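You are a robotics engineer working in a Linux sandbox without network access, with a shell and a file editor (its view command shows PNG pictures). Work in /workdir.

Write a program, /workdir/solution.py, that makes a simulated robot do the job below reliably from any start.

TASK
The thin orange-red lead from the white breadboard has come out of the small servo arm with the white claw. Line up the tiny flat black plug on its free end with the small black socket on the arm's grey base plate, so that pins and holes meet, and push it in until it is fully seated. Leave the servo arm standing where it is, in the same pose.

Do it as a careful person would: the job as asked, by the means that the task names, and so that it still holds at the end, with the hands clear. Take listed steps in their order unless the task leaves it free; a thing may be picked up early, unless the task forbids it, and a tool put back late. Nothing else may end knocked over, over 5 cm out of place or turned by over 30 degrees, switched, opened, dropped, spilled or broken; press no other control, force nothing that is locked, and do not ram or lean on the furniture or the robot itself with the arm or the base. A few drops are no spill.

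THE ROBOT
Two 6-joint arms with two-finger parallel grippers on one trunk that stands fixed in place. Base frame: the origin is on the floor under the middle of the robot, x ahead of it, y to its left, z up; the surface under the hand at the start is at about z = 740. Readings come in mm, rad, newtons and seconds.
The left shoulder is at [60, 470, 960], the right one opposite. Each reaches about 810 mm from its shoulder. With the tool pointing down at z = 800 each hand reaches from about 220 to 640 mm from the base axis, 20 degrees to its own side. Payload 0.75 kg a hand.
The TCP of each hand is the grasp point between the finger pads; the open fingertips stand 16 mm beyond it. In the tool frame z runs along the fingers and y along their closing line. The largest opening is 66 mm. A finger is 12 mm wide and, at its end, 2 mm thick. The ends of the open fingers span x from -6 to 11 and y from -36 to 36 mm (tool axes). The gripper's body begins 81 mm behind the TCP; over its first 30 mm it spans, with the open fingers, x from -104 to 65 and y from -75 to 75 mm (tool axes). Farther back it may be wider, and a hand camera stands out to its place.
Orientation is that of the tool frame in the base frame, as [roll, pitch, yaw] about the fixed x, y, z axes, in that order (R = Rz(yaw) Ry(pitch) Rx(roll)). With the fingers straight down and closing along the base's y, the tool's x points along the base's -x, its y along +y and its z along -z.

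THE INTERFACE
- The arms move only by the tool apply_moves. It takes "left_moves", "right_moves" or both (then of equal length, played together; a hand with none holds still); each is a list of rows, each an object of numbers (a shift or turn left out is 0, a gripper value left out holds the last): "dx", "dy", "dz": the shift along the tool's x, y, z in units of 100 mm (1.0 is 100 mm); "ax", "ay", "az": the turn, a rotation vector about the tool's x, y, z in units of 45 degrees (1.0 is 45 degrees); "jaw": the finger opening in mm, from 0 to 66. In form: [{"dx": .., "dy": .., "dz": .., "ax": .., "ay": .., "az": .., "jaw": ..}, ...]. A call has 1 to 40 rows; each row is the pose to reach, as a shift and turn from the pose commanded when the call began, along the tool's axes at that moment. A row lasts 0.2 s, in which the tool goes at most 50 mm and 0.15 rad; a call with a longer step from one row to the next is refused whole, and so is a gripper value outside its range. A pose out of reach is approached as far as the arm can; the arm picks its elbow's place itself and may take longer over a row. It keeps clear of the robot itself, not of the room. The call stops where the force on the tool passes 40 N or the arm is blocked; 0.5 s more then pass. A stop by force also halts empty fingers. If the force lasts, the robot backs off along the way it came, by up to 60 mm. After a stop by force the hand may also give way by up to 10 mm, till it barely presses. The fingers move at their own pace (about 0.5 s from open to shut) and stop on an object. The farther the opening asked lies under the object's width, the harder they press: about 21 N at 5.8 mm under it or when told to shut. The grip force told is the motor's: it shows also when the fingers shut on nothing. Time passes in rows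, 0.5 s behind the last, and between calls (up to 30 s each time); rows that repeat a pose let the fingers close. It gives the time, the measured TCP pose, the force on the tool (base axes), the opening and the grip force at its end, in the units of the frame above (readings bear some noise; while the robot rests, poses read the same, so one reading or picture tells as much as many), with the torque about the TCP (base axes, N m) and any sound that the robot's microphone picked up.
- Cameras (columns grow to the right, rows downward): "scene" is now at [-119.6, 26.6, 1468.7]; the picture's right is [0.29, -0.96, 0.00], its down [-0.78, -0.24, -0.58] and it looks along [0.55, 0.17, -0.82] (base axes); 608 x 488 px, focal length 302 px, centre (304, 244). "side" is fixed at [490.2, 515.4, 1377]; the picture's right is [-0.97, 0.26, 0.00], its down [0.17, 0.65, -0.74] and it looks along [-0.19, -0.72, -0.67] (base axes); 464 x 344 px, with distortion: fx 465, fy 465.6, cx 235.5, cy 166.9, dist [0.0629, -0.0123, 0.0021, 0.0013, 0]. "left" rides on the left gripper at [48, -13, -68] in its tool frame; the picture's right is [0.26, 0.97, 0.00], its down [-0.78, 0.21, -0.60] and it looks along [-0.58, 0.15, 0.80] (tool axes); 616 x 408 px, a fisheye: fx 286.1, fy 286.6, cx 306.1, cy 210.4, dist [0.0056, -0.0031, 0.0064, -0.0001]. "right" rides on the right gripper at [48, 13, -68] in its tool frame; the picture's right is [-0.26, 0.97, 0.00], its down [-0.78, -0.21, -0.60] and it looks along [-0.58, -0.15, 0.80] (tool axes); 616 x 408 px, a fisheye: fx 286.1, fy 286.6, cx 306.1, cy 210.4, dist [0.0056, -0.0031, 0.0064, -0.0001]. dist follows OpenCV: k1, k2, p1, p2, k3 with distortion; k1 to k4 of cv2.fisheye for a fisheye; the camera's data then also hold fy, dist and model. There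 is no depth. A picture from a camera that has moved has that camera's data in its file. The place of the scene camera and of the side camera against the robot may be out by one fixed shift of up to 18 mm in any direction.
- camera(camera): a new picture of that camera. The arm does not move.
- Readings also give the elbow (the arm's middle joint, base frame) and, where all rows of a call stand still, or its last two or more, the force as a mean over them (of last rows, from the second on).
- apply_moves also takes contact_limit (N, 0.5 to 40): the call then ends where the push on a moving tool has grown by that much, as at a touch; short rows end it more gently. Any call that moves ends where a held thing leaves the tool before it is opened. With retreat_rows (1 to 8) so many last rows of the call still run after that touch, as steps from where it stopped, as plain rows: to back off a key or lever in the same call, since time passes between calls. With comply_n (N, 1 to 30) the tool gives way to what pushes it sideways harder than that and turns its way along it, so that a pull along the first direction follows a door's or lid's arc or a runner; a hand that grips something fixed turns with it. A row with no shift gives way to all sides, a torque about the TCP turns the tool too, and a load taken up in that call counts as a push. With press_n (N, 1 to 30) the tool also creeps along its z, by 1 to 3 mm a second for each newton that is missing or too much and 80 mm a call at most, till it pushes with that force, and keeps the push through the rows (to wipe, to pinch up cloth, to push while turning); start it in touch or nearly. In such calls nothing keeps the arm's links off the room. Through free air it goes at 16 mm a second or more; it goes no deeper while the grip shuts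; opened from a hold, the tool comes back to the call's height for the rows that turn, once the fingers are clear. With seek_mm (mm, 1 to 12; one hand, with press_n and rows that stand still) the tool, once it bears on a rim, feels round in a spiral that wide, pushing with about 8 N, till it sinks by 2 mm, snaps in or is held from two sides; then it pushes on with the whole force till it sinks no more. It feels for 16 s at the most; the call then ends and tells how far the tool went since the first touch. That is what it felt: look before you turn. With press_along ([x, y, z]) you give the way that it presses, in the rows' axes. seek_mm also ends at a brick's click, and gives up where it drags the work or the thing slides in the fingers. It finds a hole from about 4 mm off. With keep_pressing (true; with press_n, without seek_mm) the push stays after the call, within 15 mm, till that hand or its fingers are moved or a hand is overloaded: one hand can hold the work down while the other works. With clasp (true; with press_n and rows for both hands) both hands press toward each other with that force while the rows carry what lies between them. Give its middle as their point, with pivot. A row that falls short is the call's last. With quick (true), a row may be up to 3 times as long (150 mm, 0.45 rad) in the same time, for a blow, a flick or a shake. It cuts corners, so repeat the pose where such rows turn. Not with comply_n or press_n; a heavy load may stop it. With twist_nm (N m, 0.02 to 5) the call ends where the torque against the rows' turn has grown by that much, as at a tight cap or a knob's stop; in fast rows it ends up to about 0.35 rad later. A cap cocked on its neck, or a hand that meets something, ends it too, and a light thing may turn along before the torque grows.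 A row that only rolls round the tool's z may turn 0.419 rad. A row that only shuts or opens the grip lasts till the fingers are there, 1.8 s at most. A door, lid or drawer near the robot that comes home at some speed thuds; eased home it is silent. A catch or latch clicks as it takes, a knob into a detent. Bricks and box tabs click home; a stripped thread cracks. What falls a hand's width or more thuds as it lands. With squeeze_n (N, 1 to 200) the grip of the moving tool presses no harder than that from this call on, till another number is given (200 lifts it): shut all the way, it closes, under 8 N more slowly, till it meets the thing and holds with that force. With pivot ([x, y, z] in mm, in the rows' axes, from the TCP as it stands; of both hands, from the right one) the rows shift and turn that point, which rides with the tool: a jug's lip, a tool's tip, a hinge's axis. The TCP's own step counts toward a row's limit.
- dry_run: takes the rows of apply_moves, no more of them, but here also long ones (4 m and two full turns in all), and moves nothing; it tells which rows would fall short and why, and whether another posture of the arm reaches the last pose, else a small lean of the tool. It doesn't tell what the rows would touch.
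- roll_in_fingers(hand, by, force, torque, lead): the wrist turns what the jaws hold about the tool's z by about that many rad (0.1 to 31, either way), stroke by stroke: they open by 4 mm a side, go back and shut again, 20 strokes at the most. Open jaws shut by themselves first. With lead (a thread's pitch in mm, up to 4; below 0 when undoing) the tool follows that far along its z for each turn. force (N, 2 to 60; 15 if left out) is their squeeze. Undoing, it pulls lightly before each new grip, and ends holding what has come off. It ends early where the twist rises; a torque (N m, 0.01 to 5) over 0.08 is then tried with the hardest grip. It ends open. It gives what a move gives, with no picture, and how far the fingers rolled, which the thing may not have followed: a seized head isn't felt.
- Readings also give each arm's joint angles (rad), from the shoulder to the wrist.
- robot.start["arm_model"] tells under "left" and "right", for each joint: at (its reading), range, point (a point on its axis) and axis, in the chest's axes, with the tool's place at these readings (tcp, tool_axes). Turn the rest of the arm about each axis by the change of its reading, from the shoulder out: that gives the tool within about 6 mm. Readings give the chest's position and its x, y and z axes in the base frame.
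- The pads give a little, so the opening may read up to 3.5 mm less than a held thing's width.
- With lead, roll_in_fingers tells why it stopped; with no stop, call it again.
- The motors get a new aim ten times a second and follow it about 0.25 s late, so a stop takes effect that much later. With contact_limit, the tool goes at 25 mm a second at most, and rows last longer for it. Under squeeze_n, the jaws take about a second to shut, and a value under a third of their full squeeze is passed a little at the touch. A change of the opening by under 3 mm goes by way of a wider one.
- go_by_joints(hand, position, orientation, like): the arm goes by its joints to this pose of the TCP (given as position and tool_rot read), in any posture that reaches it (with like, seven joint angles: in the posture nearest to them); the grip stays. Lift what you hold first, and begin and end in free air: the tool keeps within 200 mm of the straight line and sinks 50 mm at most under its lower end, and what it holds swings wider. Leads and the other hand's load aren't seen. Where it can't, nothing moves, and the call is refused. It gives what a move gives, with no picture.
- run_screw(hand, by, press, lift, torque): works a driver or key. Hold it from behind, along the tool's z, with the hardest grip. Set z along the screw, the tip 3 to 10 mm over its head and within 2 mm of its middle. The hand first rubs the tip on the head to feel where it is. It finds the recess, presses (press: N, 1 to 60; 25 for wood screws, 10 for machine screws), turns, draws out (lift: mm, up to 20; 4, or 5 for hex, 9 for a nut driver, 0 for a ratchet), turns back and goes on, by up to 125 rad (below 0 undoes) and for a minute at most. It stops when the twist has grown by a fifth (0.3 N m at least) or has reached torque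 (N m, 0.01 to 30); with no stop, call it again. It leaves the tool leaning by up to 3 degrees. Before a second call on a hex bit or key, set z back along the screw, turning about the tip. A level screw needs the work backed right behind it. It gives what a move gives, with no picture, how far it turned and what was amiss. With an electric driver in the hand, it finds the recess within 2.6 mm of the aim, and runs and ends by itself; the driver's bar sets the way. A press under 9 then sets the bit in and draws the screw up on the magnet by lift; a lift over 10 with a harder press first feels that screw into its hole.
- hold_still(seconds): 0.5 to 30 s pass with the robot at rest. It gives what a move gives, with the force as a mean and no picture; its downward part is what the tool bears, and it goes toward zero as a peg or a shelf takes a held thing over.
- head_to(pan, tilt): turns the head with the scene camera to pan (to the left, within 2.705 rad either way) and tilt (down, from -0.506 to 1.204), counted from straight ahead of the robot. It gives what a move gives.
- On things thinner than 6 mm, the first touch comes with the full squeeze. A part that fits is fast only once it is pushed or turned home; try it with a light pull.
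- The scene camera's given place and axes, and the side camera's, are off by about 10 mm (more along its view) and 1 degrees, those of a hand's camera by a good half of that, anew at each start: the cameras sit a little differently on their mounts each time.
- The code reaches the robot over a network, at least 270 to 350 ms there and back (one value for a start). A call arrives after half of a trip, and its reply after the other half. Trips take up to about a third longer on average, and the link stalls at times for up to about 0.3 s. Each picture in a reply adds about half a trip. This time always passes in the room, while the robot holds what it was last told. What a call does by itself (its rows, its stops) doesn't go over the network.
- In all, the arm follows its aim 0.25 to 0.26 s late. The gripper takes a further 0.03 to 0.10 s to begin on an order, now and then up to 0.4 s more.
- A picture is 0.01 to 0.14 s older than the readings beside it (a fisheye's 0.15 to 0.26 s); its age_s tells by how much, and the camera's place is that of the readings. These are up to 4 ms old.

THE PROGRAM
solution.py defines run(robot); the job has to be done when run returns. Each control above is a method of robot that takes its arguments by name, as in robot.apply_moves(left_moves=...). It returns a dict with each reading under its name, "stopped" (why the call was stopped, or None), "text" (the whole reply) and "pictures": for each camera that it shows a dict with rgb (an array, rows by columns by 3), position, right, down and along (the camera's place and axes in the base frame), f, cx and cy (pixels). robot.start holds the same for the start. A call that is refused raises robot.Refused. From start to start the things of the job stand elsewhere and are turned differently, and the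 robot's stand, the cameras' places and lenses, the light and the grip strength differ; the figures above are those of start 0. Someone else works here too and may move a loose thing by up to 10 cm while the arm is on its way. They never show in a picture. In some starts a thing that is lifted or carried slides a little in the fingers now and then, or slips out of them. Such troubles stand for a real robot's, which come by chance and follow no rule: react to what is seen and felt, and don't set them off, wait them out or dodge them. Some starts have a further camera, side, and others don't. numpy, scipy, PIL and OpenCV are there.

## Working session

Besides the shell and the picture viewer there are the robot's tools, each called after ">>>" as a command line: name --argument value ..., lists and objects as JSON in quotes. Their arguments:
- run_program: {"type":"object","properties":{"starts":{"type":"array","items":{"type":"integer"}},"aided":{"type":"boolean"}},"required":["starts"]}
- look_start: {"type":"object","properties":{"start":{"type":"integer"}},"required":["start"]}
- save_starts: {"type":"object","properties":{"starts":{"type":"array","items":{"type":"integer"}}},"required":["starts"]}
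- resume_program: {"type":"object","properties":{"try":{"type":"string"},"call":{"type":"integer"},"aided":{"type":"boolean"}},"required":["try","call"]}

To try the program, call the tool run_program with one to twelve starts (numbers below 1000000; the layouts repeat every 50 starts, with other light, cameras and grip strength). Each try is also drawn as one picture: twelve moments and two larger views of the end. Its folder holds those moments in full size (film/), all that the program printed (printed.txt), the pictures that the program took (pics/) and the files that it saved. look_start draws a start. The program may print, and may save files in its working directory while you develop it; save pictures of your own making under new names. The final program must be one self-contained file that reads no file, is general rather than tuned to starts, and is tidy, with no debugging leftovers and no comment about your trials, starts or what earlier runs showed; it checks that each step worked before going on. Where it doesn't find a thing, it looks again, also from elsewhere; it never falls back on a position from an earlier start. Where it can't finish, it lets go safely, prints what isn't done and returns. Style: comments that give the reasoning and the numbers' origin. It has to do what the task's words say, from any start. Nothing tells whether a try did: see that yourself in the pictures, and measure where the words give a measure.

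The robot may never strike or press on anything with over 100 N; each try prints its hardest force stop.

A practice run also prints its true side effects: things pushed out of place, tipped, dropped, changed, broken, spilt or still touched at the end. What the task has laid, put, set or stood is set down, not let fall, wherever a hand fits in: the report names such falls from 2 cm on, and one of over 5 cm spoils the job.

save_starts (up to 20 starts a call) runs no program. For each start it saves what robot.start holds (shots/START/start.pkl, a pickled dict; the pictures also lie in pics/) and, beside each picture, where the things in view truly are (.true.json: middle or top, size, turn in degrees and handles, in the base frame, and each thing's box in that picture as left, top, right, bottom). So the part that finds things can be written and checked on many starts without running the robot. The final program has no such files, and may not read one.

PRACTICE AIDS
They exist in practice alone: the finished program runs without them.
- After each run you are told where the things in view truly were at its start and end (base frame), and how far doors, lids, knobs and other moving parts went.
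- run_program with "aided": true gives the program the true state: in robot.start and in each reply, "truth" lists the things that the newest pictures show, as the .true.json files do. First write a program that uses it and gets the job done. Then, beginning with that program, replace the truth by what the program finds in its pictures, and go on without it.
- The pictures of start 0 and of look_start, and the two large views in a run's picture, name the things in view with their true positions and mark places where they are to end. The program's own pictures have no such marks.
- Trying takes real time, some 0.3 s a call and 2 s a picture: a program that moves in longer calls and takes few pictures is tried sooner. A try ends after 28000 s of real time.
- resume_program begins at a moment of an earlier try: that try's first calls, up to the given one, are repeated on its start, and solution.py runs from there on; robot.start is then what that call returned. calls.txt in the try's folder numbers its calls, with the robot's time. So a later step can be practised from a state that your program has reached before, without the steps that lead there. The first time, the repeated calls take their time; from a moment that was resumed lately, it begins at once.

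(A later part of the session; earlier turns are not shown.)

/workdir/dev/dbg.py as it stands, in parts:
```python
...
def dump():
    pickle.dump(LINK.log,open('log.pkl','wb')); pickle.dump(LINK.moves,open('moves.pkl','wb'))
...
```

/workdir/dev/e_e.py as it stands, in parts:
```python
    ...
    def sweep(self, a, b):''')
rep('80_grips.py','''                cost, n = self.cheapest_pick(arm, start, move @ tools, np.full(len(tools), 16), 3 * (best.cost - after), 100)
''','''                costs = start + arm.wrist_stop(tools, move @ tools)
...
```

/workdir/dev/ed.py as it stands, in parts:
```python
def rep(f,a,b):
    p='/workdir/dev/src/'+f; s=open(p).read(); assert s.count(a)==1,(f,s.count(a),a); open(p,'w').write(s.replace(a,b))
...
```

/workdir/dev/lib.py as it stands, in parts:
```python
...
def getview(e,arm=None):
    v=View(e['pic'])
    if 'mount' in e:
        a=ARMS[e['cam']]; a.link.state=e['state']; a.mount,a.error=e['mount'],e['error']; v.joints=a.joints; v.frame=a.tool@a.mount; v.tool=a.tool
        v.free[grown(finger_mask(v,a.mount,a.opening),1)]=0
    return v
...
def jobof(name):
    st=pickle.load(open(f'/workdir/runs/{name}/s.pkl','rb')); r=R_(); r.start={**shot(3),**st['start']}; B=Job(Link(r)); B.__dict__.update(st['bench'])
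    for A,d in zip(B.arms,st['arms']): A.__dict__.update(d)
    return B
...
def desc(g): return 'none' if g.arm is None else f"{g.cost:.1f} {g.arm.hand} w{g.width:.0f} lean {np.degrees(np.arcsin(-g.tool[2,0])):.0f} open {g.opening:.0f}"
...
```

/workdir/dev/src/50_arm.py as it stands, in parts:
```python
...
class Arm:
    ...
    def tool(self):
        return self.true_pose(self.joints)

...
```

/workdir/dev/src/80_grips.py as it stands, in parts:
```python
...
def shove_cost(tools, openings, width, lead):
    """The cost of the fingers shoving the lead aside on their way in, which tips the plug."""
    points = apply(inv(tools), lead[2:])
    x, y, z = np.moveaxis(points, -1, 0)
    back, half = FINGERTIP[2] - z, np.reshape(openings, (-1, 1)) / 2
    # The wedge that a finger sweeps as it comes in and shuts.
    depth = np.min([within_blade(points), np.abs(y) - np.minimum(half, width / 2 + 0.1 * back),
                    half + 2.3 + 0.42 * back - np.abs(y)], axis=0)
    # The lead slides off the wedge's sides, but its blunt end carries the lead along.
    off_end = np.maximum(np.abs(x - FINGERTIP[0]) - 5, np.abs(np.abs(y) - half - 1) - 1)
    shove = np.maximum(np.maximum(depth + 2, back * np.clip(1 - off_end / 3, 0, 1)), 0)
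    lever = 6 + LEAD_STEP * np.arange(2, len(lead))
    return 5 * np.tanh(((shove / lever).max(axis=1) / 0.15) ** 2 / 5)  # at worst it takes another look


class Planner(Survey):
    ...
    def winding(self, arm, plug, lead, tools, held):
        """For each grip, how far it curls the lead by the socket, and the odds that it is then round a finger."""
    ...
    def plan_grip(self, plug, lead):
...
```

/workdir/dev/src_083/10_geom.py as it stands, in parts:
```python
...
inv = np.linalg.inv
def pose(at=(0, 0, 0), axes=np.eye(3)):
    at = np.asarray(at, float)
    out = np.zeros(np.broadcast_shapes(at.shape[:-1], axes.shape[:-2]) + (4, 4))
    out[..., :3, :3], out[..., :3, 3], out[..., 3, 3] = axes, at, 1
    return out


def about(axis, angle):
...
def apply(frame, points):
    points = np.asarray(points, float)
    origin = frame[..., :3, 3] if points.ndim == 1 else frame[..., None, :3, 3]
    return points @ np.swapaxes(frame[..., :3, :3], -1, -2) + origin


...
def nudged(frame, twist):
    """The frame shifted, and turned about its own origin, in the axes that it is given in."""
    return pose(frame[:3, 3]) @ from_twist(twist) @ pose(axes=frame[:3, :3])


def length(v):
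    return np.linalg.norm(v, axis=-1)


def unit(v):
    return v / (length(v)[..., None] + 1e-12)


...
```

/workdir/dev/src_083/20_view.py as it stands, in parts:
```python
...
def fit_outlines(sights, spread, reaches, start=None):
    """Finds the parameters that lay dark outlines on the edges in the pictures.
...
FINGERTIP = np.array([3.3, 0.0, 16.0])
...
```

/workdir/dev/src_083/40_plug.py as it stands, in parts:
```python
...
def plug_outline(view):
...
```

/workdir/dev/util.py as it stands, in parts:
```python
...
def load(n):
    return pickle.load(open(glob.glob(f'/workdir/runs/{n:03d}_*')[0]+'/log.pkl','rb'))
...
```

```bash
cd /workdir/dev; cat > t_all2.py <<'EOF'
from lib import *; import os, lib
from multiprocessing import Pool
S=pickle.load(open('sights.pkl','rb')); D={}; idx={}
for s in S:
    i=idx[s[0]]=idx.get(s[0],-1)+1
    if i<2: D[int(s[0].split('start')[1])%50,i]=s
def one(key):
    name,n,plug,lead=D[key]; B=jobof(name); g=B.plan_grip(plug,lead)
    return key,(name,n,desc(g),None if g.arm is None else float(B.winding(g.arm,plug,lead,g.tool[None],g.held[None])[1][0]))
with Pool(2) as p: out=dict(p.map(one,sorted(D)))
pickle.dump(out,open(sys.argv[1],'wb')); print(len(out))
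if len(sys.argv)>2:
    old=pickle.load(open(sys.argv[2],'rb'))
    for k in out:
        if old[k][2]!=out[k][2]: print(k,out[k][0],old[k][2],'%.1f'%(old[k][3] or 0),'->',out[k][2],'%.1f'%(out[k][3] or 0))
EOF
export OMP_NUM_THREADS=1 OPENBLAS_NUM_THREADS=1; time python t_all2.py /tmp/p0.pkl
cat > e_f.py <<'EOF'
from ed import *
rep('80_grips.py','''    # The lead slides off the wedge's sides, but its blunt end carries the lead along.
    off_end = np.maximum(np.abs(x - FINGERTIP[0]) - 5, np.abs(np.abs(y) - half - 1) - 1)
    shove = np.maximum(np.maximum(depth + 2, back * np.clip(1 - off_end / 3, 0, 1)), 0)
''','''    # The lead slides off the wedge's sides, but its blunt end, which wavers, carries the lead along.
    off_end = np.maximum((np.abs(x - FINGERTIP[0]) - 5) / 7, (np.abs(np.abs(y) - half - 1) - 1) / 3)
    shove = np.maximum(np.maximum(depth + 2, back * np.clip(1 - off_end, 0, 1)), 0)
''')
EOF
python e_f.py;  python t_all2.py /tmp/p1.pkl /tmp/p0.pkl
```

```text
63
63
(0, 0) 067_start600 9.4 left w3 lean -9 open 25 0.0 -> 14.6 left w3 lean 14 open 19 1.0
(1, 1) 067_start601 0.8 left w12 lean 47 open 28 0.0 -> 1.0 left w12 lean 47 open 40 0.0
(2, 0) 067_start602 0.8 left w12 lean 37 open 20 0.0 -> 0.9 left w12 lean 37 open 28 0.0
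(3, 0) 068_start653 6.6 right w3 lean 24 open 19 0.0 -> 7.1 right w12 lean 41 open 40 0.0
(5, 1) 064_start505 2.9 right w3 lean 32 open 11 0.0 -> 3.0 right w3 lean 32 open 19 0.0
(7, 1) 083_start707 6.6 right w3 lean 26 open 19 0.0 -> 6.7 right w3 lean 26 open 27 0.0
(10, 0) 067_start610 2.7 left w12 lean 36 open 20 0.2 -> 2.9 left w12 lean 32 open 28 0.4
(13, 0) 068_start613 6.0 right w3 lean -12 open 22 0.4 -> 6.7 right w3 lean 15 open 17 1.0
(15, 1) 083_start715 8.0 left w3 lean 25 open 19 0.0 -> 8.7 left w3 lean 25 open 19 0.0
(17, 0) 067_start617 4.3 right w3 lean 2 open 14 0.0 -> 4.4 right w3 lean 2 open 22 0.0
(19, 0) 068_start619 5.1 right w3 lean 39 open 19 0.0 -> 6.2 right w3 lean 35 open 27 0.0
(19, 1) 068_start619 0.8 right w3 lean 42 open 11 0.0 -> 0.8 right w3 lean 46 open 11 0.0
(23, 0) 068_start623 4.8 right w3 lean -22 open 19 0.0 -> 5.4 right w3 lean -22 open 27 0.0
(28, 1) 064_start528 6.2 right w3 lean -25 open 17 0.0 -> 6.9 right w3 lean -28 open 22 0.0
(30, 0) 050_start30 1.9 left w12 lean 48 open 20 0.0 -> 1.9 left w12 lean 44 open 20 0.0
(31, 1) 083_start731 3.0 left w12 lean 49 open 28 0.0 -> 3.1 left w12 lean 49 open 28 0.0
(35, 0) 083_start735 10.0 right w3 lean -20 open 21 0.7 -> 13.9 right w3 lean -21 open 21 0.9
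(36, 0) 083_start786 3.6 right w3 lean -20 open 21 0.0 -> 4.0 right w3 lean -20 open 29 0.0
(40, 0) 083_start740 3.8 left w3 lean -20 open 19 1.0 -> 3.8 left w3 lean -20 open 27 1.0
(44, 0) 061_start444 2.3 right w3 lean -24 open 14 0.0 -> 2.3 right w3 lean -25 open 14 0.0
(45, 1) 064_start545 4.5 right w3 lean -22 open 17 0.0 -> 4.5 right w3 lean -22 open 25 0.0
(47, 0) 061_start447 1.1 left w3 lean -28 open 11 0.0 -> 1.3 left w3 lean 48 open 11 0.0
real	3m0.504s
user	4m51.162s
sys	0m39.378s
```

```bash
cd /workdir/dev; cat > e_g.py <<'EOF'
from ed import *
rep('80_grips.py','''    # The lead slides off the wedge's sides, but its blunt end, which wavers, carries the lead along.
    off_end = np.maximum((np.abs(x - FINGERTIP[0]) - 5) / 7, (np.abs(np.abs(y) - half - 1) - 1) / 3)
''','''    # The lead slides off the wedge's sides, but its blunt end carries the lead along.
    waver = np.clip(back / 4, 3, 8)  # the hand's way is corrected only as it comes close
    off_end = np.maximum((np.abs(x - FINGERTIP[0]) - 5) / waver, (np.abs(np.abs(y) - half - 1) - 1) / 3)
''')
EOF
python e_g.py; export OMP_NUM_THREADS=1 OPENBLAS_NUM_THREADS=1; python t_all2.py /tmp/p1.pkl /tmp/p0.pkl; python - <<'EOF'
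import pickle
o=pickle.load(open('/tmp/p1.pkl','rb'))
print([(k,v[2],round(v[3],1)) for k,v in o.items() if v[3] and v[3]>0.3]); print(o[31,0])
EOF
```

```text
63
(0, 0) 067_start600 9.4 left w3 lean -9 open 25 0.0 -> 14.6 left w3 lean 14 open 19 1.0
(1, 1) 067_start601 0.8 left w12 lean 47 open 28 0.0 -> 1.0 left w12 lean 47 open 40 0.0
(2, 0) 067_start602 0.8 left w12 lean 37 open 20 0.0 -> 0.9 left w12 lean 37 open 28 0.0
(3, 0) 068_start653 6.6 right w3 lean 24 open 19 0.0 -> 6.8 right w12 lean 41 open 40 0.0
(10, 0) 067_start610 2.7 left w12 lean 36 open 20 0.2 -> 2.9 left w12 lean 32 open 28 0.4
(13, 0) 068_start613 6.0 right w3 lean -12 open 22 0.4 -> 6.3 right w3 lean 16 open 14 1.0
(15, 1) 083_start715 8.0 left w3 lean 25 open 19 0.0 -> 9.6 right w3 lean 25 open 27 0.0
(17, 0) 067_start617 4.3 right w3 lean 2 open 14 0.0 -> 4.4 right w3 lean 2 open 22 0.0
(18, 0) 068_start618 2.9 left w12 lean 38 open 28 0.1 -> 3.0 left w12 lean 38 open 28 0.1
(19, 0) 068_start619 5.1 right w3 lean 39 open 19 0.0 -> 5.4 right w3 lean 39 open 27 0.0
(29, 0) 057_start329 3.0 left w3 lean 4 open 25 0.4 -> 3.5 left w12 lean -11 open 20 0.4
(30, 0) 050_start30 1.9 left w12 lean 48 open 20 0.0 -> 1.9 left w12 lean 44 open 20 0.0
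(31, 1) 083_start731 3.0 left w12 lean 49 open 28 0.0 -> 3.2 left w12 lean 49 open 40 0.0
(35, 0) 083_start735 10.0 right w3 lean -20 open 21 0.7 -> 11.9 right w3 lean -20 open 21 0.7
(45, 0) 064_start545 none 0.0 -> 16.8 right w3 lean 7 open 19 1.0
[((0, 0), '14.6 left w3 lean 14 open 19', 1.0), ((10, 0), '2.9 left w12 lean 32 open 28', 0.4), ((13, 0), '6.3 right w3 lean 16 open 14', 1.0), ((21, 0), '4.6 left w3 lean 48 open 11', 0.6), ((29, 0), '3.5 left w12 lean -11 open 20', 0.4), ((33, 0), '2.5 left w12 lean 24 open 20', 0.8), ((35, 0), '11.9 right w3 lean -20 open 21', 0.7), ((36, 1), '6.4 right w12 lean 20 open 20', 0.3), ((40, 0), '3.8 left w3 lean -20 open 19', 1.0), ((45, 0), '16.8 right w3 lean 7 open 19', 1.0), ((49, 0), '13.0 left w3 lean 44 open 27', 1.0)]
('083_start731', 39, '1.9 left w12 lean 47 open 40', 0.0)
```

```bash
cd /workdir/dev; cat > t_hs3.py <<'EOF'
from lib import *
np.set_printoptions(precision=2,suppress=True,linewidth=200)
O=pickle.load(open('hs.pkl','rb'))
A=np.radians([-60,-45,-30,-20,-10,0,10,20,30,45,60])
for o in O:
    if o['w']<5: continue
    e=o['pics'][-2]; view=getview(e); mount=e['mount']; held=o['held']
    sightline=about(Y, np.arctan2(*(held - mount)[[0, 2], 3])); row=[]
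    for a in A:
        h0=pose(FINGERTIP,about(Y,a))@pose(-FINGERTIP)@held
        moved=lambda x: nudged(h0, np.r_[sightline @ x[:3], x[3:]])
        sight=(view, lambda x: inv(mount) @ moved(x), plug_outline(view)); spread=np.array([1.5, 0.3, 0.15, 0.04, 0.025, 0.04])
        fits=[fit_outlines([sight], spread, (6, 4, 3, 2, 2), [ac,0,0,0,0,0]) for ac in (0,-3,3)]
        row.append(max(f[2]-0.02*length(f[0]/spread) for f in fits))
    print(o['name'][-6:],o['n'],'t%2d'%o['tilt'],np.array(row),'cam',unit(apply(inv(held),mount[:3,3])).round(1),'err',o['err'].round(1))
EOF
python t_hs3.py
```

```text
art520 64 t 5 [0.58 0.45 0.43 0.5  0.87 0.88 0.91 0.94 0.82 0.9  0.75] cam [-0.9 -0.   0.4] err [ 0.4 -0.  -0.1]
art535 100 t 1 [0.53 0.5  0.48 0.46 0.88 0.94 0.94 0.95 0.94 0.95 0.55] cam [-0.9 -0.2  0.4] err [-3.1 -0.5  1.9]
art535 214 t 5 [0.55 0.53 0.55 0.58 0.71 0.95 0.8  0.72 0.76 0.66 0.67] cam [-0.8 -0.2  0.5] err [-0.4 -0.5  0.2]
art542 173 t 2 [0.17 0.22 0.43 0.37 0.33 0.51 0.19 0.14 0.21 0.14 0.12] cam [-0.3  0.1  1. ] err [ 0.3 -0.7 -1.1]
art535 100 t 2 [0.46 0.45 0.48 0.49 0.88 0.94 0.94 0.95 0.94 0.95 0.59] cam [-0.9 -0.2  0.4] err [-2.6 -0.6  1.1]
art601 100 t 5 [0.47 0.5  0.5  0.59 0.89 0.91 0.91 0.89 0.91 0.9  0.52] cam [-1.  -0.   0.3] err [-1.7 -0.6  0.8]
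art602 63 t 5 [0.49 0.47 0.81 0.89 0.89 0.93 0.92 0.92 0.84 0.7  0.74] cam [-0.8 -0.2  0.5] err [ 0.6  0.  -0.1]
art603 64 t 2 [0.88 0.66 0.57 0.72 0.73 0.94 0.67 0.43 0.39 0.4  0.37] cam [-0.5  0.2  0.8] err [-0.   0.3  0.1]
art608 65 t 1 [0.49 0.53 0.53 0.84 0.84 0.94 0.61 0.54 0.6  0.47 0.2 ] cam [0.1 0.1 1. ] err [0.8 0.7 1.8]
art610 63 t 7 [0.44 0.55 0.66 0.66 0.8  0.8  0.54 0.59 0.5  0.33 0.59] cam [-0.8 -0.3  0.5] err [-1.8 -1.1  0.5]
art614 62 t 4 [0.57 0.5  0.58 0.85 0.93 0.79 0.79 0.89 0.8  0.65 0.62] cam [-0.8 -0.2  0.6] err [ 0.7  0.4 -0.4]
art618 62 t 9 [0.36 0.56 0.53 0.52 0.61 0.87 0.64 0.48 0.56 0.49 0.6 ] cam [-0.8 -0.2  0.6] err [ 1.9  0.3 -0.4]
521183 64 t 4 [0.52 0.66 0.56 0.55 0.72 0.95 0.67 0.63 0.57 0.57 0.62] cam [-0.8 -0.   0.6] err [ 0.6  0.9 -0.3]
521183 101 t11 [0.37 0.56 0.52 0.56 0.7  0.89 0.91 0.9  0.87 0.71 0.73] cam [-0.9 -0.   0.5] err [ 1.5  0.1 -0.6]
521183 214 t 2 [0.56 0.64 0.6  0.51 0.61 0.88 0.73 0.71 0.69 0.74 0.68] cam [-0.7 -0.   0.7] err [-2.1  0.4  1.7]
art733 65 t18 [0.43 0.37 0.72 0.83 0.69 0.63 0.52 0.52 0.54 0.48 0.53] cam [-0.8 -0.1  0.6] err [ 1.9  0.5 -2.8]
art733 175 t70 [0.27 0.43 0.88 0.55 0.6  0.54 0.7  0.73 0.72 0.61 0.6 ] cam [-0.8 -0.1  0.6] err [ 5.6  0.3 -0.4]
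art735 101 t 5 [0.67 0.46 0.49 0.51 0.71 0.95 0.95 0.94 0.9  0.88 0.48] cam [-0.9 -0.2  0.4] err [-1.1 -0.7  0.4]
art740 101 t 4 [0.62 0.56 0.53 0.62 0.88 0.96 0.94 0.94 0.92 0.92 0.84] cam [-0.9 -0.1  0.4] err [-0.2  0.1  0.3]
art783 65 t 5 [0.5  0.66 0.57 0.56 0.69 0.95 0.62 0.64 0.59 0.6  0.62] cam [-0.8 -0.   0.6] err [ 1.2  0.2 -0.8]
```

```bash
cd /workdir/dev; ls; wc -l src/*.py; cat mk.sh
```

```text
a_.py
ba.py
base0.py
cal.py
cal2.pkl
cal2.py
cal3.py
d.py
dbg.py
dyn.py
e1.py
e2.py
e3.py
e_a.py
e_b.py
e_c.py
e_d.py
e_e.py
e_f.py
e_g.py
ed.py
ev.py
fallen.pkl
final_069.py
fing.py
fing2.py
hs.pkl
jit.py
lib.py
mk.sh
mkset.py
mkset2.py
mont.py
offer.py
offer2_80.py
old_90_job.py
pix.py
reach.py
rigfit.py
rigfit2.py
seat.py
shapes.py
sights.pkl
src
src_036
src_039
src_043
src_045
src_049
src_050
src_058
src_059
src_060
src_061b
src_067
src_069
src_083
src_old
st75.pkl
strip.py
t.py
t1.py
t_31.py
t_all.py
t_all2.py
t_ctl.py
t_dep.py
t_dep2.py
t_dr2.py
t_drags.py
t_edge.py
t_fall.py
t_far.py
t_fit.py
t_g.py
t_hs.py
t_hs2.py
t_hs3.py
t_ins.py
t_l45.py
t_l7.py
t_map.py
t_miss.py
t_nw.py
t_off.py
t_pick.py
t_plan.py
t_plug.py
t_pop.py
t_pull.py
t_pull2.py
t_ri.py
t_route.py
t_route2.py
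t_s1.py
t_s2.py
t_s3.py
t_s4.py
t_s5.py
t_s6.py
t_sc.py
t_shape.py
t_st2.py
t_stop.py
t_sv.py
t_swing.py
t_swing2.py
t_trace.py
t_v.py
t_wo.py
top.py
util.py
v1.py
v2.py
vp.py
x0.py
x1.py
x2.py
x3.py
x4.py
x5.py
x6.py
x7.py
x8.py
x9.py
y1.py
y10.py
y11.py
y12.py
y13.py
y14.py
y15.py
y16.py
y17.py
y18.py
y2.py
y3.py
y4.py
y5.py
y6.py
y7.py
y8.py
y9.py
   13 src/00_head.py
  136 src/10_geom.py
  235 src/20_view.py
   73 src/30_rig.py
  169 src/40_plug.py
  212 src/50_arm.py
  128 src/60_bench.py
  254 src/70_survey.py
  283 src/80_grips.py
  344 src/90_job.py
 1847 total
#!/bin/sh
# mk.sh: dev build;  mk.sh final: without the debugging lines
cd /workdir/dev
if [ "$1" = final ]; then cat src/*.py | grep -v 'DBG' > ../solution.py; else cat src/*.py dbg.py $1 > ../solution.py; fi
python -m py_compile ../solution.py && wc -l ../solution.py
```

```bash
cd /workdir/dev; cat src/90_job.py
```

```text
# ---------------------------------------------------------------- the job

HOVER = 10.0  # above the seat; the lead's arch then still passes under the boom
ABOVE = pose([-6, 0, HOVER])  # a little away from the servo, as the hand arrives some millimetres off
SLACK = 12.0
ATTEMPTS, PATIENCE = 16, 1800.0  # seconds; an attempt takes about 100


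class Job(Planner):
    def __init__(self, link):
        super().__init__(link)
        self.expected = None  # where the plug was left
        self.working = None   # the arm whose hand is down among the things
        self.put_down = None  # the tool pose at which that hand, if shut, can let go
        self.tugged = False   # whether the plug has once come out on being let go

    def attempt(self):
        """One go at the job, from wherever the plug lies; tells whether it ended seated."""
        if self.rig_has_moved():
            self.survey()
        plug, lead = self.find_plug(self.expected)
        self.expected = lead[0]
        grip, drag = self.options(plug, lead)
        # Each drag or grip that did not help counts against the next of its kind.
        if drag.cost + len(self.drags) < grip.cost + len(self.tried):
            self.drag(drag, lead)
            return False
        if np.isinf(grip.cost):
            self.rig_pixels = None  # the next attempt surveys the bench anew
            raise Failed("neither hand can get at the plug or its lead")
        self.tried.append(grip)
        self.plug_in(grip, self.pick(grip, plug))
        seated = grip.arm.tool
        self.let_go()
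        if not self.link.snapped:
            self.tugged = True
            raise Failed("the plug came out again when it was let go")
        if not self.display_lit():
            self.unplug(grip, seated)
            raise Failed("the display stays dark, so the pins have not met")
        return True

    def stand_off(self, arm, tool, opening):
        self.park(self.other(arm))
        self.travel(arm, tool @ STAND_OFF, opening)
        arm.creep(tool @ STAND_OFF)
        self.check_rig()
        self.working = arm

    def check_rig(self):
        if self.rig_has_moved():
            raise Failed("the servo arm has been moved")

    def close_on(self, arm, tool):
        for back in (12, 5, 2, 0, -0.5):  # friction stops the hand a little short
            arm.creep(tool @ pose([0, 0, -back]))
        self.put_down = tool
        arm.grip(0, 5)

    def drag(self, drag, lead):
        """Draws the lead along the bench; the plug trails and stands up again by itself."""
        arm = drag.arm
        self.drags.append(drag)
        self.stand_off(arm, drag.start, 16)
        arm.creep(drag.start @ pose([0, 0, -35]))
        self.close_on(arm, self.aim_at_lead(arm, drag.start, lead))
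        self.carry(arm, drag.end)
        self.put_down = drag.end
        # The lead is too thin to show in the opening, but the camera sees it leave the fingers.
        view = arm.look()
        seam = view.silhouette(arm.tool, boxes([5, -7, 0, 13, 7, 18]))
        DBG('lead', arm.opening, float(view.orange[seam].max()))
        if view.orange[seam].max() < 0.3:
            raise Failed("the lead has not come along")
        self.expected = self.expected + drag.shift

    def aim_at_lead(self, arm, tool, lead):
        """Corrects the tool pose by where the lead shows from just behind it."""
        view, near = arm.look(), lead[length(lead - apply(tool, FINGERTIP)) < 40]
        shifts = np.stack(combinations(np.arange(-6, 7), np.arange(-12, 13), [0]), axis=1) @ tool[:3, :3].T
        pixels = view.project(near + shifts[:, None])
        wire = np.minimum(2 * cv2.GaussianBlur(view.orange, (0, 0), 2), 1)
        share = sample(wire, pixels, mode="constant").sum(axis=1) / np.maximum(view.sees(pixels).sum(axis=1), 6)
        best = np.argmax(share - 0.01 * length(shifts))
        DBG('aim', shifts[best] @ tool[:3, :3], float(share[best]))
        if share[best] < 0.4:
            raise Failed("the lead is not where it was seen")
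        arm.creep(shifted(tool, shifts[best]) @ pose([0, 0, -25]))
        return shifted(tool, shifts[best])

    def carry(self, arm, goal):
        """Takes what the hand holds to goal, just clear of the bench, and sets it down."""
        arm.follow(arm.sweep(arm.tool, shifted(arm.tool, [0, 0, 5])))
        arm.follow(self.low_route(arm, shifted(goal, [0, 0, 5])))
        for _ in range(2):
            arm.creep(goal)

    def pick(self, grip, plug):
        """Takes the plug, looking at it again on the way in; gives its pose in the hand."""
        arm, approach = grip.arm, inv(plug) @ grip.tool
        self.stand_off(arm, grip.tool, grip.opening)
        x, found = np.zeros(6), False
        for back in (35, 20, 12):
            # Each picture is fitted alone: the play in the joints spoils so short a baseline.
            view = arm.look()
            sight = (view, lambda x: inv(view.frame) @ nudged(plug, x), plug_outline(view))
            slide = view.frame[:3, :3] @ best_slide(view, sight[1](x), sight[2])
            fit, _, share = fit_outlines([sight], [3, 3, 2, 0.03, 0.03, 0.03], (5, 4, 3, 2, 2), x + [*slide, 0, 0, 0])
            (DBG if back == 12 else DBG2)('approach', fit[:3], np.degrees(fit[3:]), share)
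            # From close by the lead may hide much of the plug; then the last good fit stands.
            if share > 0.5:
                x, found = fit, True
            elif not found or share < 0.25:
                raise Failed("the plug is not where it was seen")
            arm.creep(nudged(plug, x) @ approach @ pose([0, 0, -back]))
        self.close_on(arm, nudged(plug, x) @ approach)
        self.expected = None
        arm.follow(arm.sweep(arm.tool, self.put_down @ pose([0, 0, -20])))
        return self.sight_held(grip, grip.held)

    def sight_held(self, grip, held, proof=0.0):
        """The plug's pose in the hand, seen against the bright bench.

        It stays as held says unless a share of proof of its outline fits another one.
        """
        arm = grip.arm
        # The pads give by about a millimetre, and a plug that sits askew is wider.
        if not 0.85 * grip.width - 1 < arm.opening < grip.width + 2:
            raise Failed(f"the fingers are {arm.opening} mm apart, not on the plug as planned")
        view, sightline = arm.look(), about(Y, np.arctan2(*(held - arm.mount)[[0, 2], 3]))

        def moved(x):
            return nudged(held, np.r_[sightline @ x[:3], x[3:]])

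        sight = (view, lambda x: inv(arm.mount) @ moved(x), plug_outline(view))
        # Between the pads it can slide and pivot. Held edgewise it may also sit askew, but it is
        # seen face on, so blur changes its outline more than its distance or a pivot does.
        spread = [1.5, 0.3, 0.15, 0.04, 0.025, 0.04] if grip.width == EDGEWISE else [1.5, 0.2, 1.5, 0.02, 0.08, 0.02]
        fits = []
        for across, deep, angle in itertools.product((0, -3, 3), (0, -3, 3), (0, -0.3, 0.3)):
            x, _, share = fit_outlines([sight], spread, (6, 4, 3, 2, 2), [across, 0, deep, 0, angle, 0])
            # An outline that the near finger hides speaks neither for nor against a pose.
            shown = len(sight[2](sight[1](x))[0])
            fits.append((x, 0.5 + (share - 0.5) * shown / (shown + 4)))
        x, share = max(fits, key=lambda fit: fit[1] - 0.02 * length(fit[0] / spread))
        DBG('held', arm.opening, x[:3], np.degrees(x[3:]), share)
        if share < 0.4:
            raise Failed("the plug does not show between the fingers")
        return moved(x) if share > proof else held

    def plug_in(self, grip, held):
        arm = grip.arm
        self.check_rig()
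        # The plug may slide on the way, so look again where it last has a bright ground.
        path = np.array([arm.tool, *self.low_route(arm, self.rig @ ABOVE @ self.seat_for(grip, held) @ inv(held))])
        eyes, plugs = (apply(inv(self.rig) @ path, part[:3, 3]) for part in (arm.mount, held))
        bright = np.isinf(hits(eyes, unit(plugs - eyes), RIG, 12.0))
        way = path[:np.flatnonzero(bright).max(initial=0) + 1]
        for proof in (0.6, 0.0):
            arm.follow(way)
            held, opening = self.sight_held(grip, held, proof), arm.opening
            seat = self.seat_for(grip, held)
            above = self.rig @ ABOVE @ seat @ inv(held)
            if grip.wound or self.tugged:
                self.gain_slack(arm, above)
            arm.follow(self.low_route(arm, above))
            arm.creep(above)
            if self.insert(grip, self.sight_socket(arm, held) @ seat, held, opening):
                return
            arm.creep(above)
            way = self.low_route(arm, way[-1])
        raise Failed("the plug does not go into the socket")

    def seat_for(self, grip, held):
        (cost,), (seat,) = self.seating(grip.arm, held[None], grip.width, -0.5)
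        if np.isinf(cost):
            raise Failed("held like this, the plug cannot be brought to the socket")
        DBG2('seat', cost, tw(inv(SEAT) @ seat))
        return seat

    def gain_slack(self, arm, above):
        """Draws a lead that barely reaches a little past the socket, so that it does not pull the plug out."""
        away = apply(above, FINGERTIP) - self.controller[:3, 3]
        shifts = about(Z, np.arange(-1.2, 1.21, 0.2)) @ (SLACK * unit(away * [1, 1, 0]))
        gain = shifts @ unit(away) - self.effort(arm, shifted(above, shifts), arm.opening, 5.0)
        if gain.max() > 0:
            arm.follow(self.low_route(arm, shifted(above, shifts[np.argmax(gain)])))
            DBG('slack', float(gain.max()))

    def low_route(self, arm, goal):
        """A way for a hand that holds the plug or the lead: low, without stretching the lead
        and without winding it round the servo arm."""
        ends, anchor = apply(inv(self.rig) @ [arm.tool, goal], FINGERTIP), (inv(self.rig) @ self.controller)[:3, 3]

        def round_rig(points):
            return wrapped(bearing(points) - bearing(anchor))

        def allowed(tips):
            tips = apply(inv(self.rig), tips)
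            # Where the lead runs past the boom it has to stay under it.
            under = np.isfinite(hits(tips * [1, 1, 0] + [0, 0, 100], unit((anchor - tips) * [1, 1, 0]), TOWER, 30.0))
            return ((tips[:, 2] > ends[:, 2].min() - 2) & (tips[:, 2] < np.maximum(ends[:, 2].max() + 2, np.where(under, 40, 65)))
                    & (length(tips - anchor) < max(length(ends - anchor).max() + MARGIN, TAUT - 25))
                    & ((np.cos(round_rig(tips) - round_rig(ends).mean()) > -0.95) | (abs(round_rig(ends[1])) > 2))
                    & (box_distance(tips, FOOT) > min(12, box_distance(ends, FOOT).min() - 1)))
        return self.route(arm, goal, allowed)

    def sight_socket(self, arm, held):
        """The servo arm's pose as this hand sees it from here, which cancels the arm's errors."""
        view = arm.look()
        view.free[grown(view.silhouette(arm.tool @ held, [PLUG]), 6)] = 0
        pivot = SEAT[:3, 3]
        in_camera = inv(view.frame) @ self.rig @ pose(pivot)
        sight = (view, lambda x: in_camera @ from_twist(x) @ pose(-pivot), rig_outline(view))
        fits = [fit_outlines([sight], np.repeat([1.0, 0.005], 3), (7, 5, 3, 2, 2), np.r_[offset, 0, 0, 0])
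                for offset in np.vstack([np.zeros(3), 3 * sphere(8)])]
        x, _, share = max(fits, key=lambda fit: fit[2] - 0.01 * length(fit[0][:3]))
        DBG('socket', x[:3], np.degrees(x[3:]), share)
        if share < 0.3:
            self.rig_pixels = None
            raise Failed("the socket is not where it was seen")
        return view.frame @ sight[1](x)

    def insert(self, grip, seat, held, opening):
        """Lowers the plug into the socket and pushes it home; tells whether it snapped in.

        It goes in within about 2 mm and 4 degrees, so after a miss it is set down a little
        aside, and then rocked. A changed opening means that it has turned in the fingers.
        """
        arm, home = grip.arm, seat @ inv(held)
        along = unit(np.cross(home[:3, 1], [0, 0, 1]))
        lowering = [(z, 0, 0) for z in (8, 6, 4, 3, 2, 1, 0, -0.7)] + [(-1, 0, 2)] * 2
        rocking = [(-1, angle, 2) for angle in np.radians([-5, -10, -15, -7, 0, 5, 10, 15, 7, 0])]

        def goes_in(aside, steps):
            for z, angle, push in steps:
                if self.link.snapped or abs(arm.opening - opening) > 1.5:
                    break
                tool = shifted(seat @ inv(tilted(held, angle)), aside * along + [0, 0, z])
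                if np.isfinite(self.effort(arm, tool[None], grip.width, -1.5)[0]):
                    arm.creep(tool, push=push)
                    (DBG if self.link.snapped else DBG2)('ins', aside, z, round(np.degrees(angle)), tw(inv(seat) @ arm.tool @ held), arm.opening)
            return self.link.snapped and self.push_home(arm)

        if goes_in(0, lowering):
            return True
        # A plug that bears on the socket too soon sits farther along the line of sight than it seemed.
        sight = seat[:3, 3] - apply(home, arm.mount[:3, 3])
        likely = (seat - arm.tool @ held)[2, 3] * np.clip(sight @ along / (abs(sight[2]) + 1), -1.5, 1.5)
        asides = sorted((0, -2.5, 2.5, -5, 5), key=lambda aside: abs(aside - likely))
        return (any(goes_in(aside, lowering[1:]) for aside in filter(None, asides))
                or any(goes_in(aside, lowering[1:] + rocking) for aside in asides[:3]))

    def push_home(self, arm):
        """Presses the plug right down; tells whether it stays in once the hand eases off.

        It snaps in up to 2 mm off its seat, and pops out within 6 s if fingertips that bear on
        the socket keep it there. Then it gets a short push only, and slides home as it is let go.
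        """
        home = arm.tool
        for pushes in ((4, 8, 8, 8, 3), (5,), (8,)):
            for push in pushes:
                arm.creep(home, push=push)
            arm.ease_off()
            if self.link.snapped:
                break
        return self.link.snapped

    def unplug(self, grip, seated):
        self.stand_off(grip.arm, seated, grip.width + 4)
        self.close_on(grip.arm, seated)
        self.put_down, self.expected = grip.tool, None
        grip.arm.creep(shifted(seated, [0, 0, HOVER]))

    def let_go(self):
        """Sets down what the hand holds, unless it is plugged in, and draws the fingers off it."""
        arm, put_down = self.working, self.put_down
        self.working = self.put_down = None
        if arm is None:
            return
        if put_down is not None and arm.holding and not self.link.snapped and apart(arm.tool, put_down) > 5:
            with reported():
                self.carry(arm, put_down)
        if self.expected is None:
            self.expected = np.r_[apply(arm.tool, FINGERTIP)[:2], TABLE + 10]
        start, opening = arm.tool, arm.opening
        if put_down is not None:
            arm.grip(opening + 5, 5)
            # The hand wavers by 2 mm as it rises, so the fingers open further. Where the servo
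            # leaves one of them no room, the hand gives way to the other side.
            aside = max(np.outer([0, -4, 4], [0, 1, 0]), key=lambda shift: min(self.clearance(start @ pose(shift), opening + 14), 6))
            arm.creep(start @ pose(0.4 * aside), opening + 9)
            start = start @ pose(aside)
            arm.creep(start, opening + 14)
        way = self.way_out(arm, start)
        for tool in way[:7]:
            arm.creep(tool)
        arm.follow(way[7:])

    def way_out(self, arm, start):
        """Tool poses that draw the fingers back, tipping the hand where that spares the arm a stretch."""
        tips = np.stack(combinations(*[(0, -0.1, 0.1, -0.2, 0.2)] * 2, [0]), axis=1)
        # Short steps at first give the lead time to slide off the fingers.
        shares = [0.04, 0.08, 0.13, 0.19, 0.26, 0.34, 0.45, 0.6, 0.8, 1]
        ways = np.array([start @ from_twist(np.outer(shares, [*STAND_OFF[:3, 3], *tip])) for tip in tips])
        return ways[np.argmin(self.effort(arm, ways[:, -3:], arm.opening, 0.5).max(axis=1) + length(tips / 0.1) ** 2)]

    def display_lit(self):
        """Whether the display on the base plate shows its cyan text, some 200 square mm of it."""
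        middle, views = apply(self.rig, RIG[1].mean(axis=0)), []
        arm = self.take_turn(middle)
        for _ in range(3):
            view = self.view_of(arm, middle, (200, 250, 300), views, small=True)
            views.append(view)
            red, green, blue = view.rgb[grown(view.silhouette(self.rig, RIG[1:2]), 8)].T
            cyan = (np.minimum(green, blue) > red + 40) & (green > 100)
            area = cyan.sum() * (length(middle - view.frame[:3, 3]) / view.focal[0]) ** 2
            DBG('cyan', float(area))
            if area > 25:
                return True
        return False


def run(robot):
    job, lit = Job(Link(robot)), False
    for _ in range(ATTEMPTS):
        with reported():
            lit = job.attempt()
        with reported():
            job.let_go()
        if job.link.snapped or job.link.state["t"] > PATIENCE:
            break
    for arm in job.arms:
        with reported():
            job.park(arm)
    if not job.link.snapped:
        print("Not done: the plug is not in its socket.")
        return
    if not lit:
        print("Not sure: the plug is in its socket, but the display was not seen to light.")
    if job.overstretch > 30:
        print("The socket lies at the end of the lead's reach, so the breadboard may have been drawn along.")
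```

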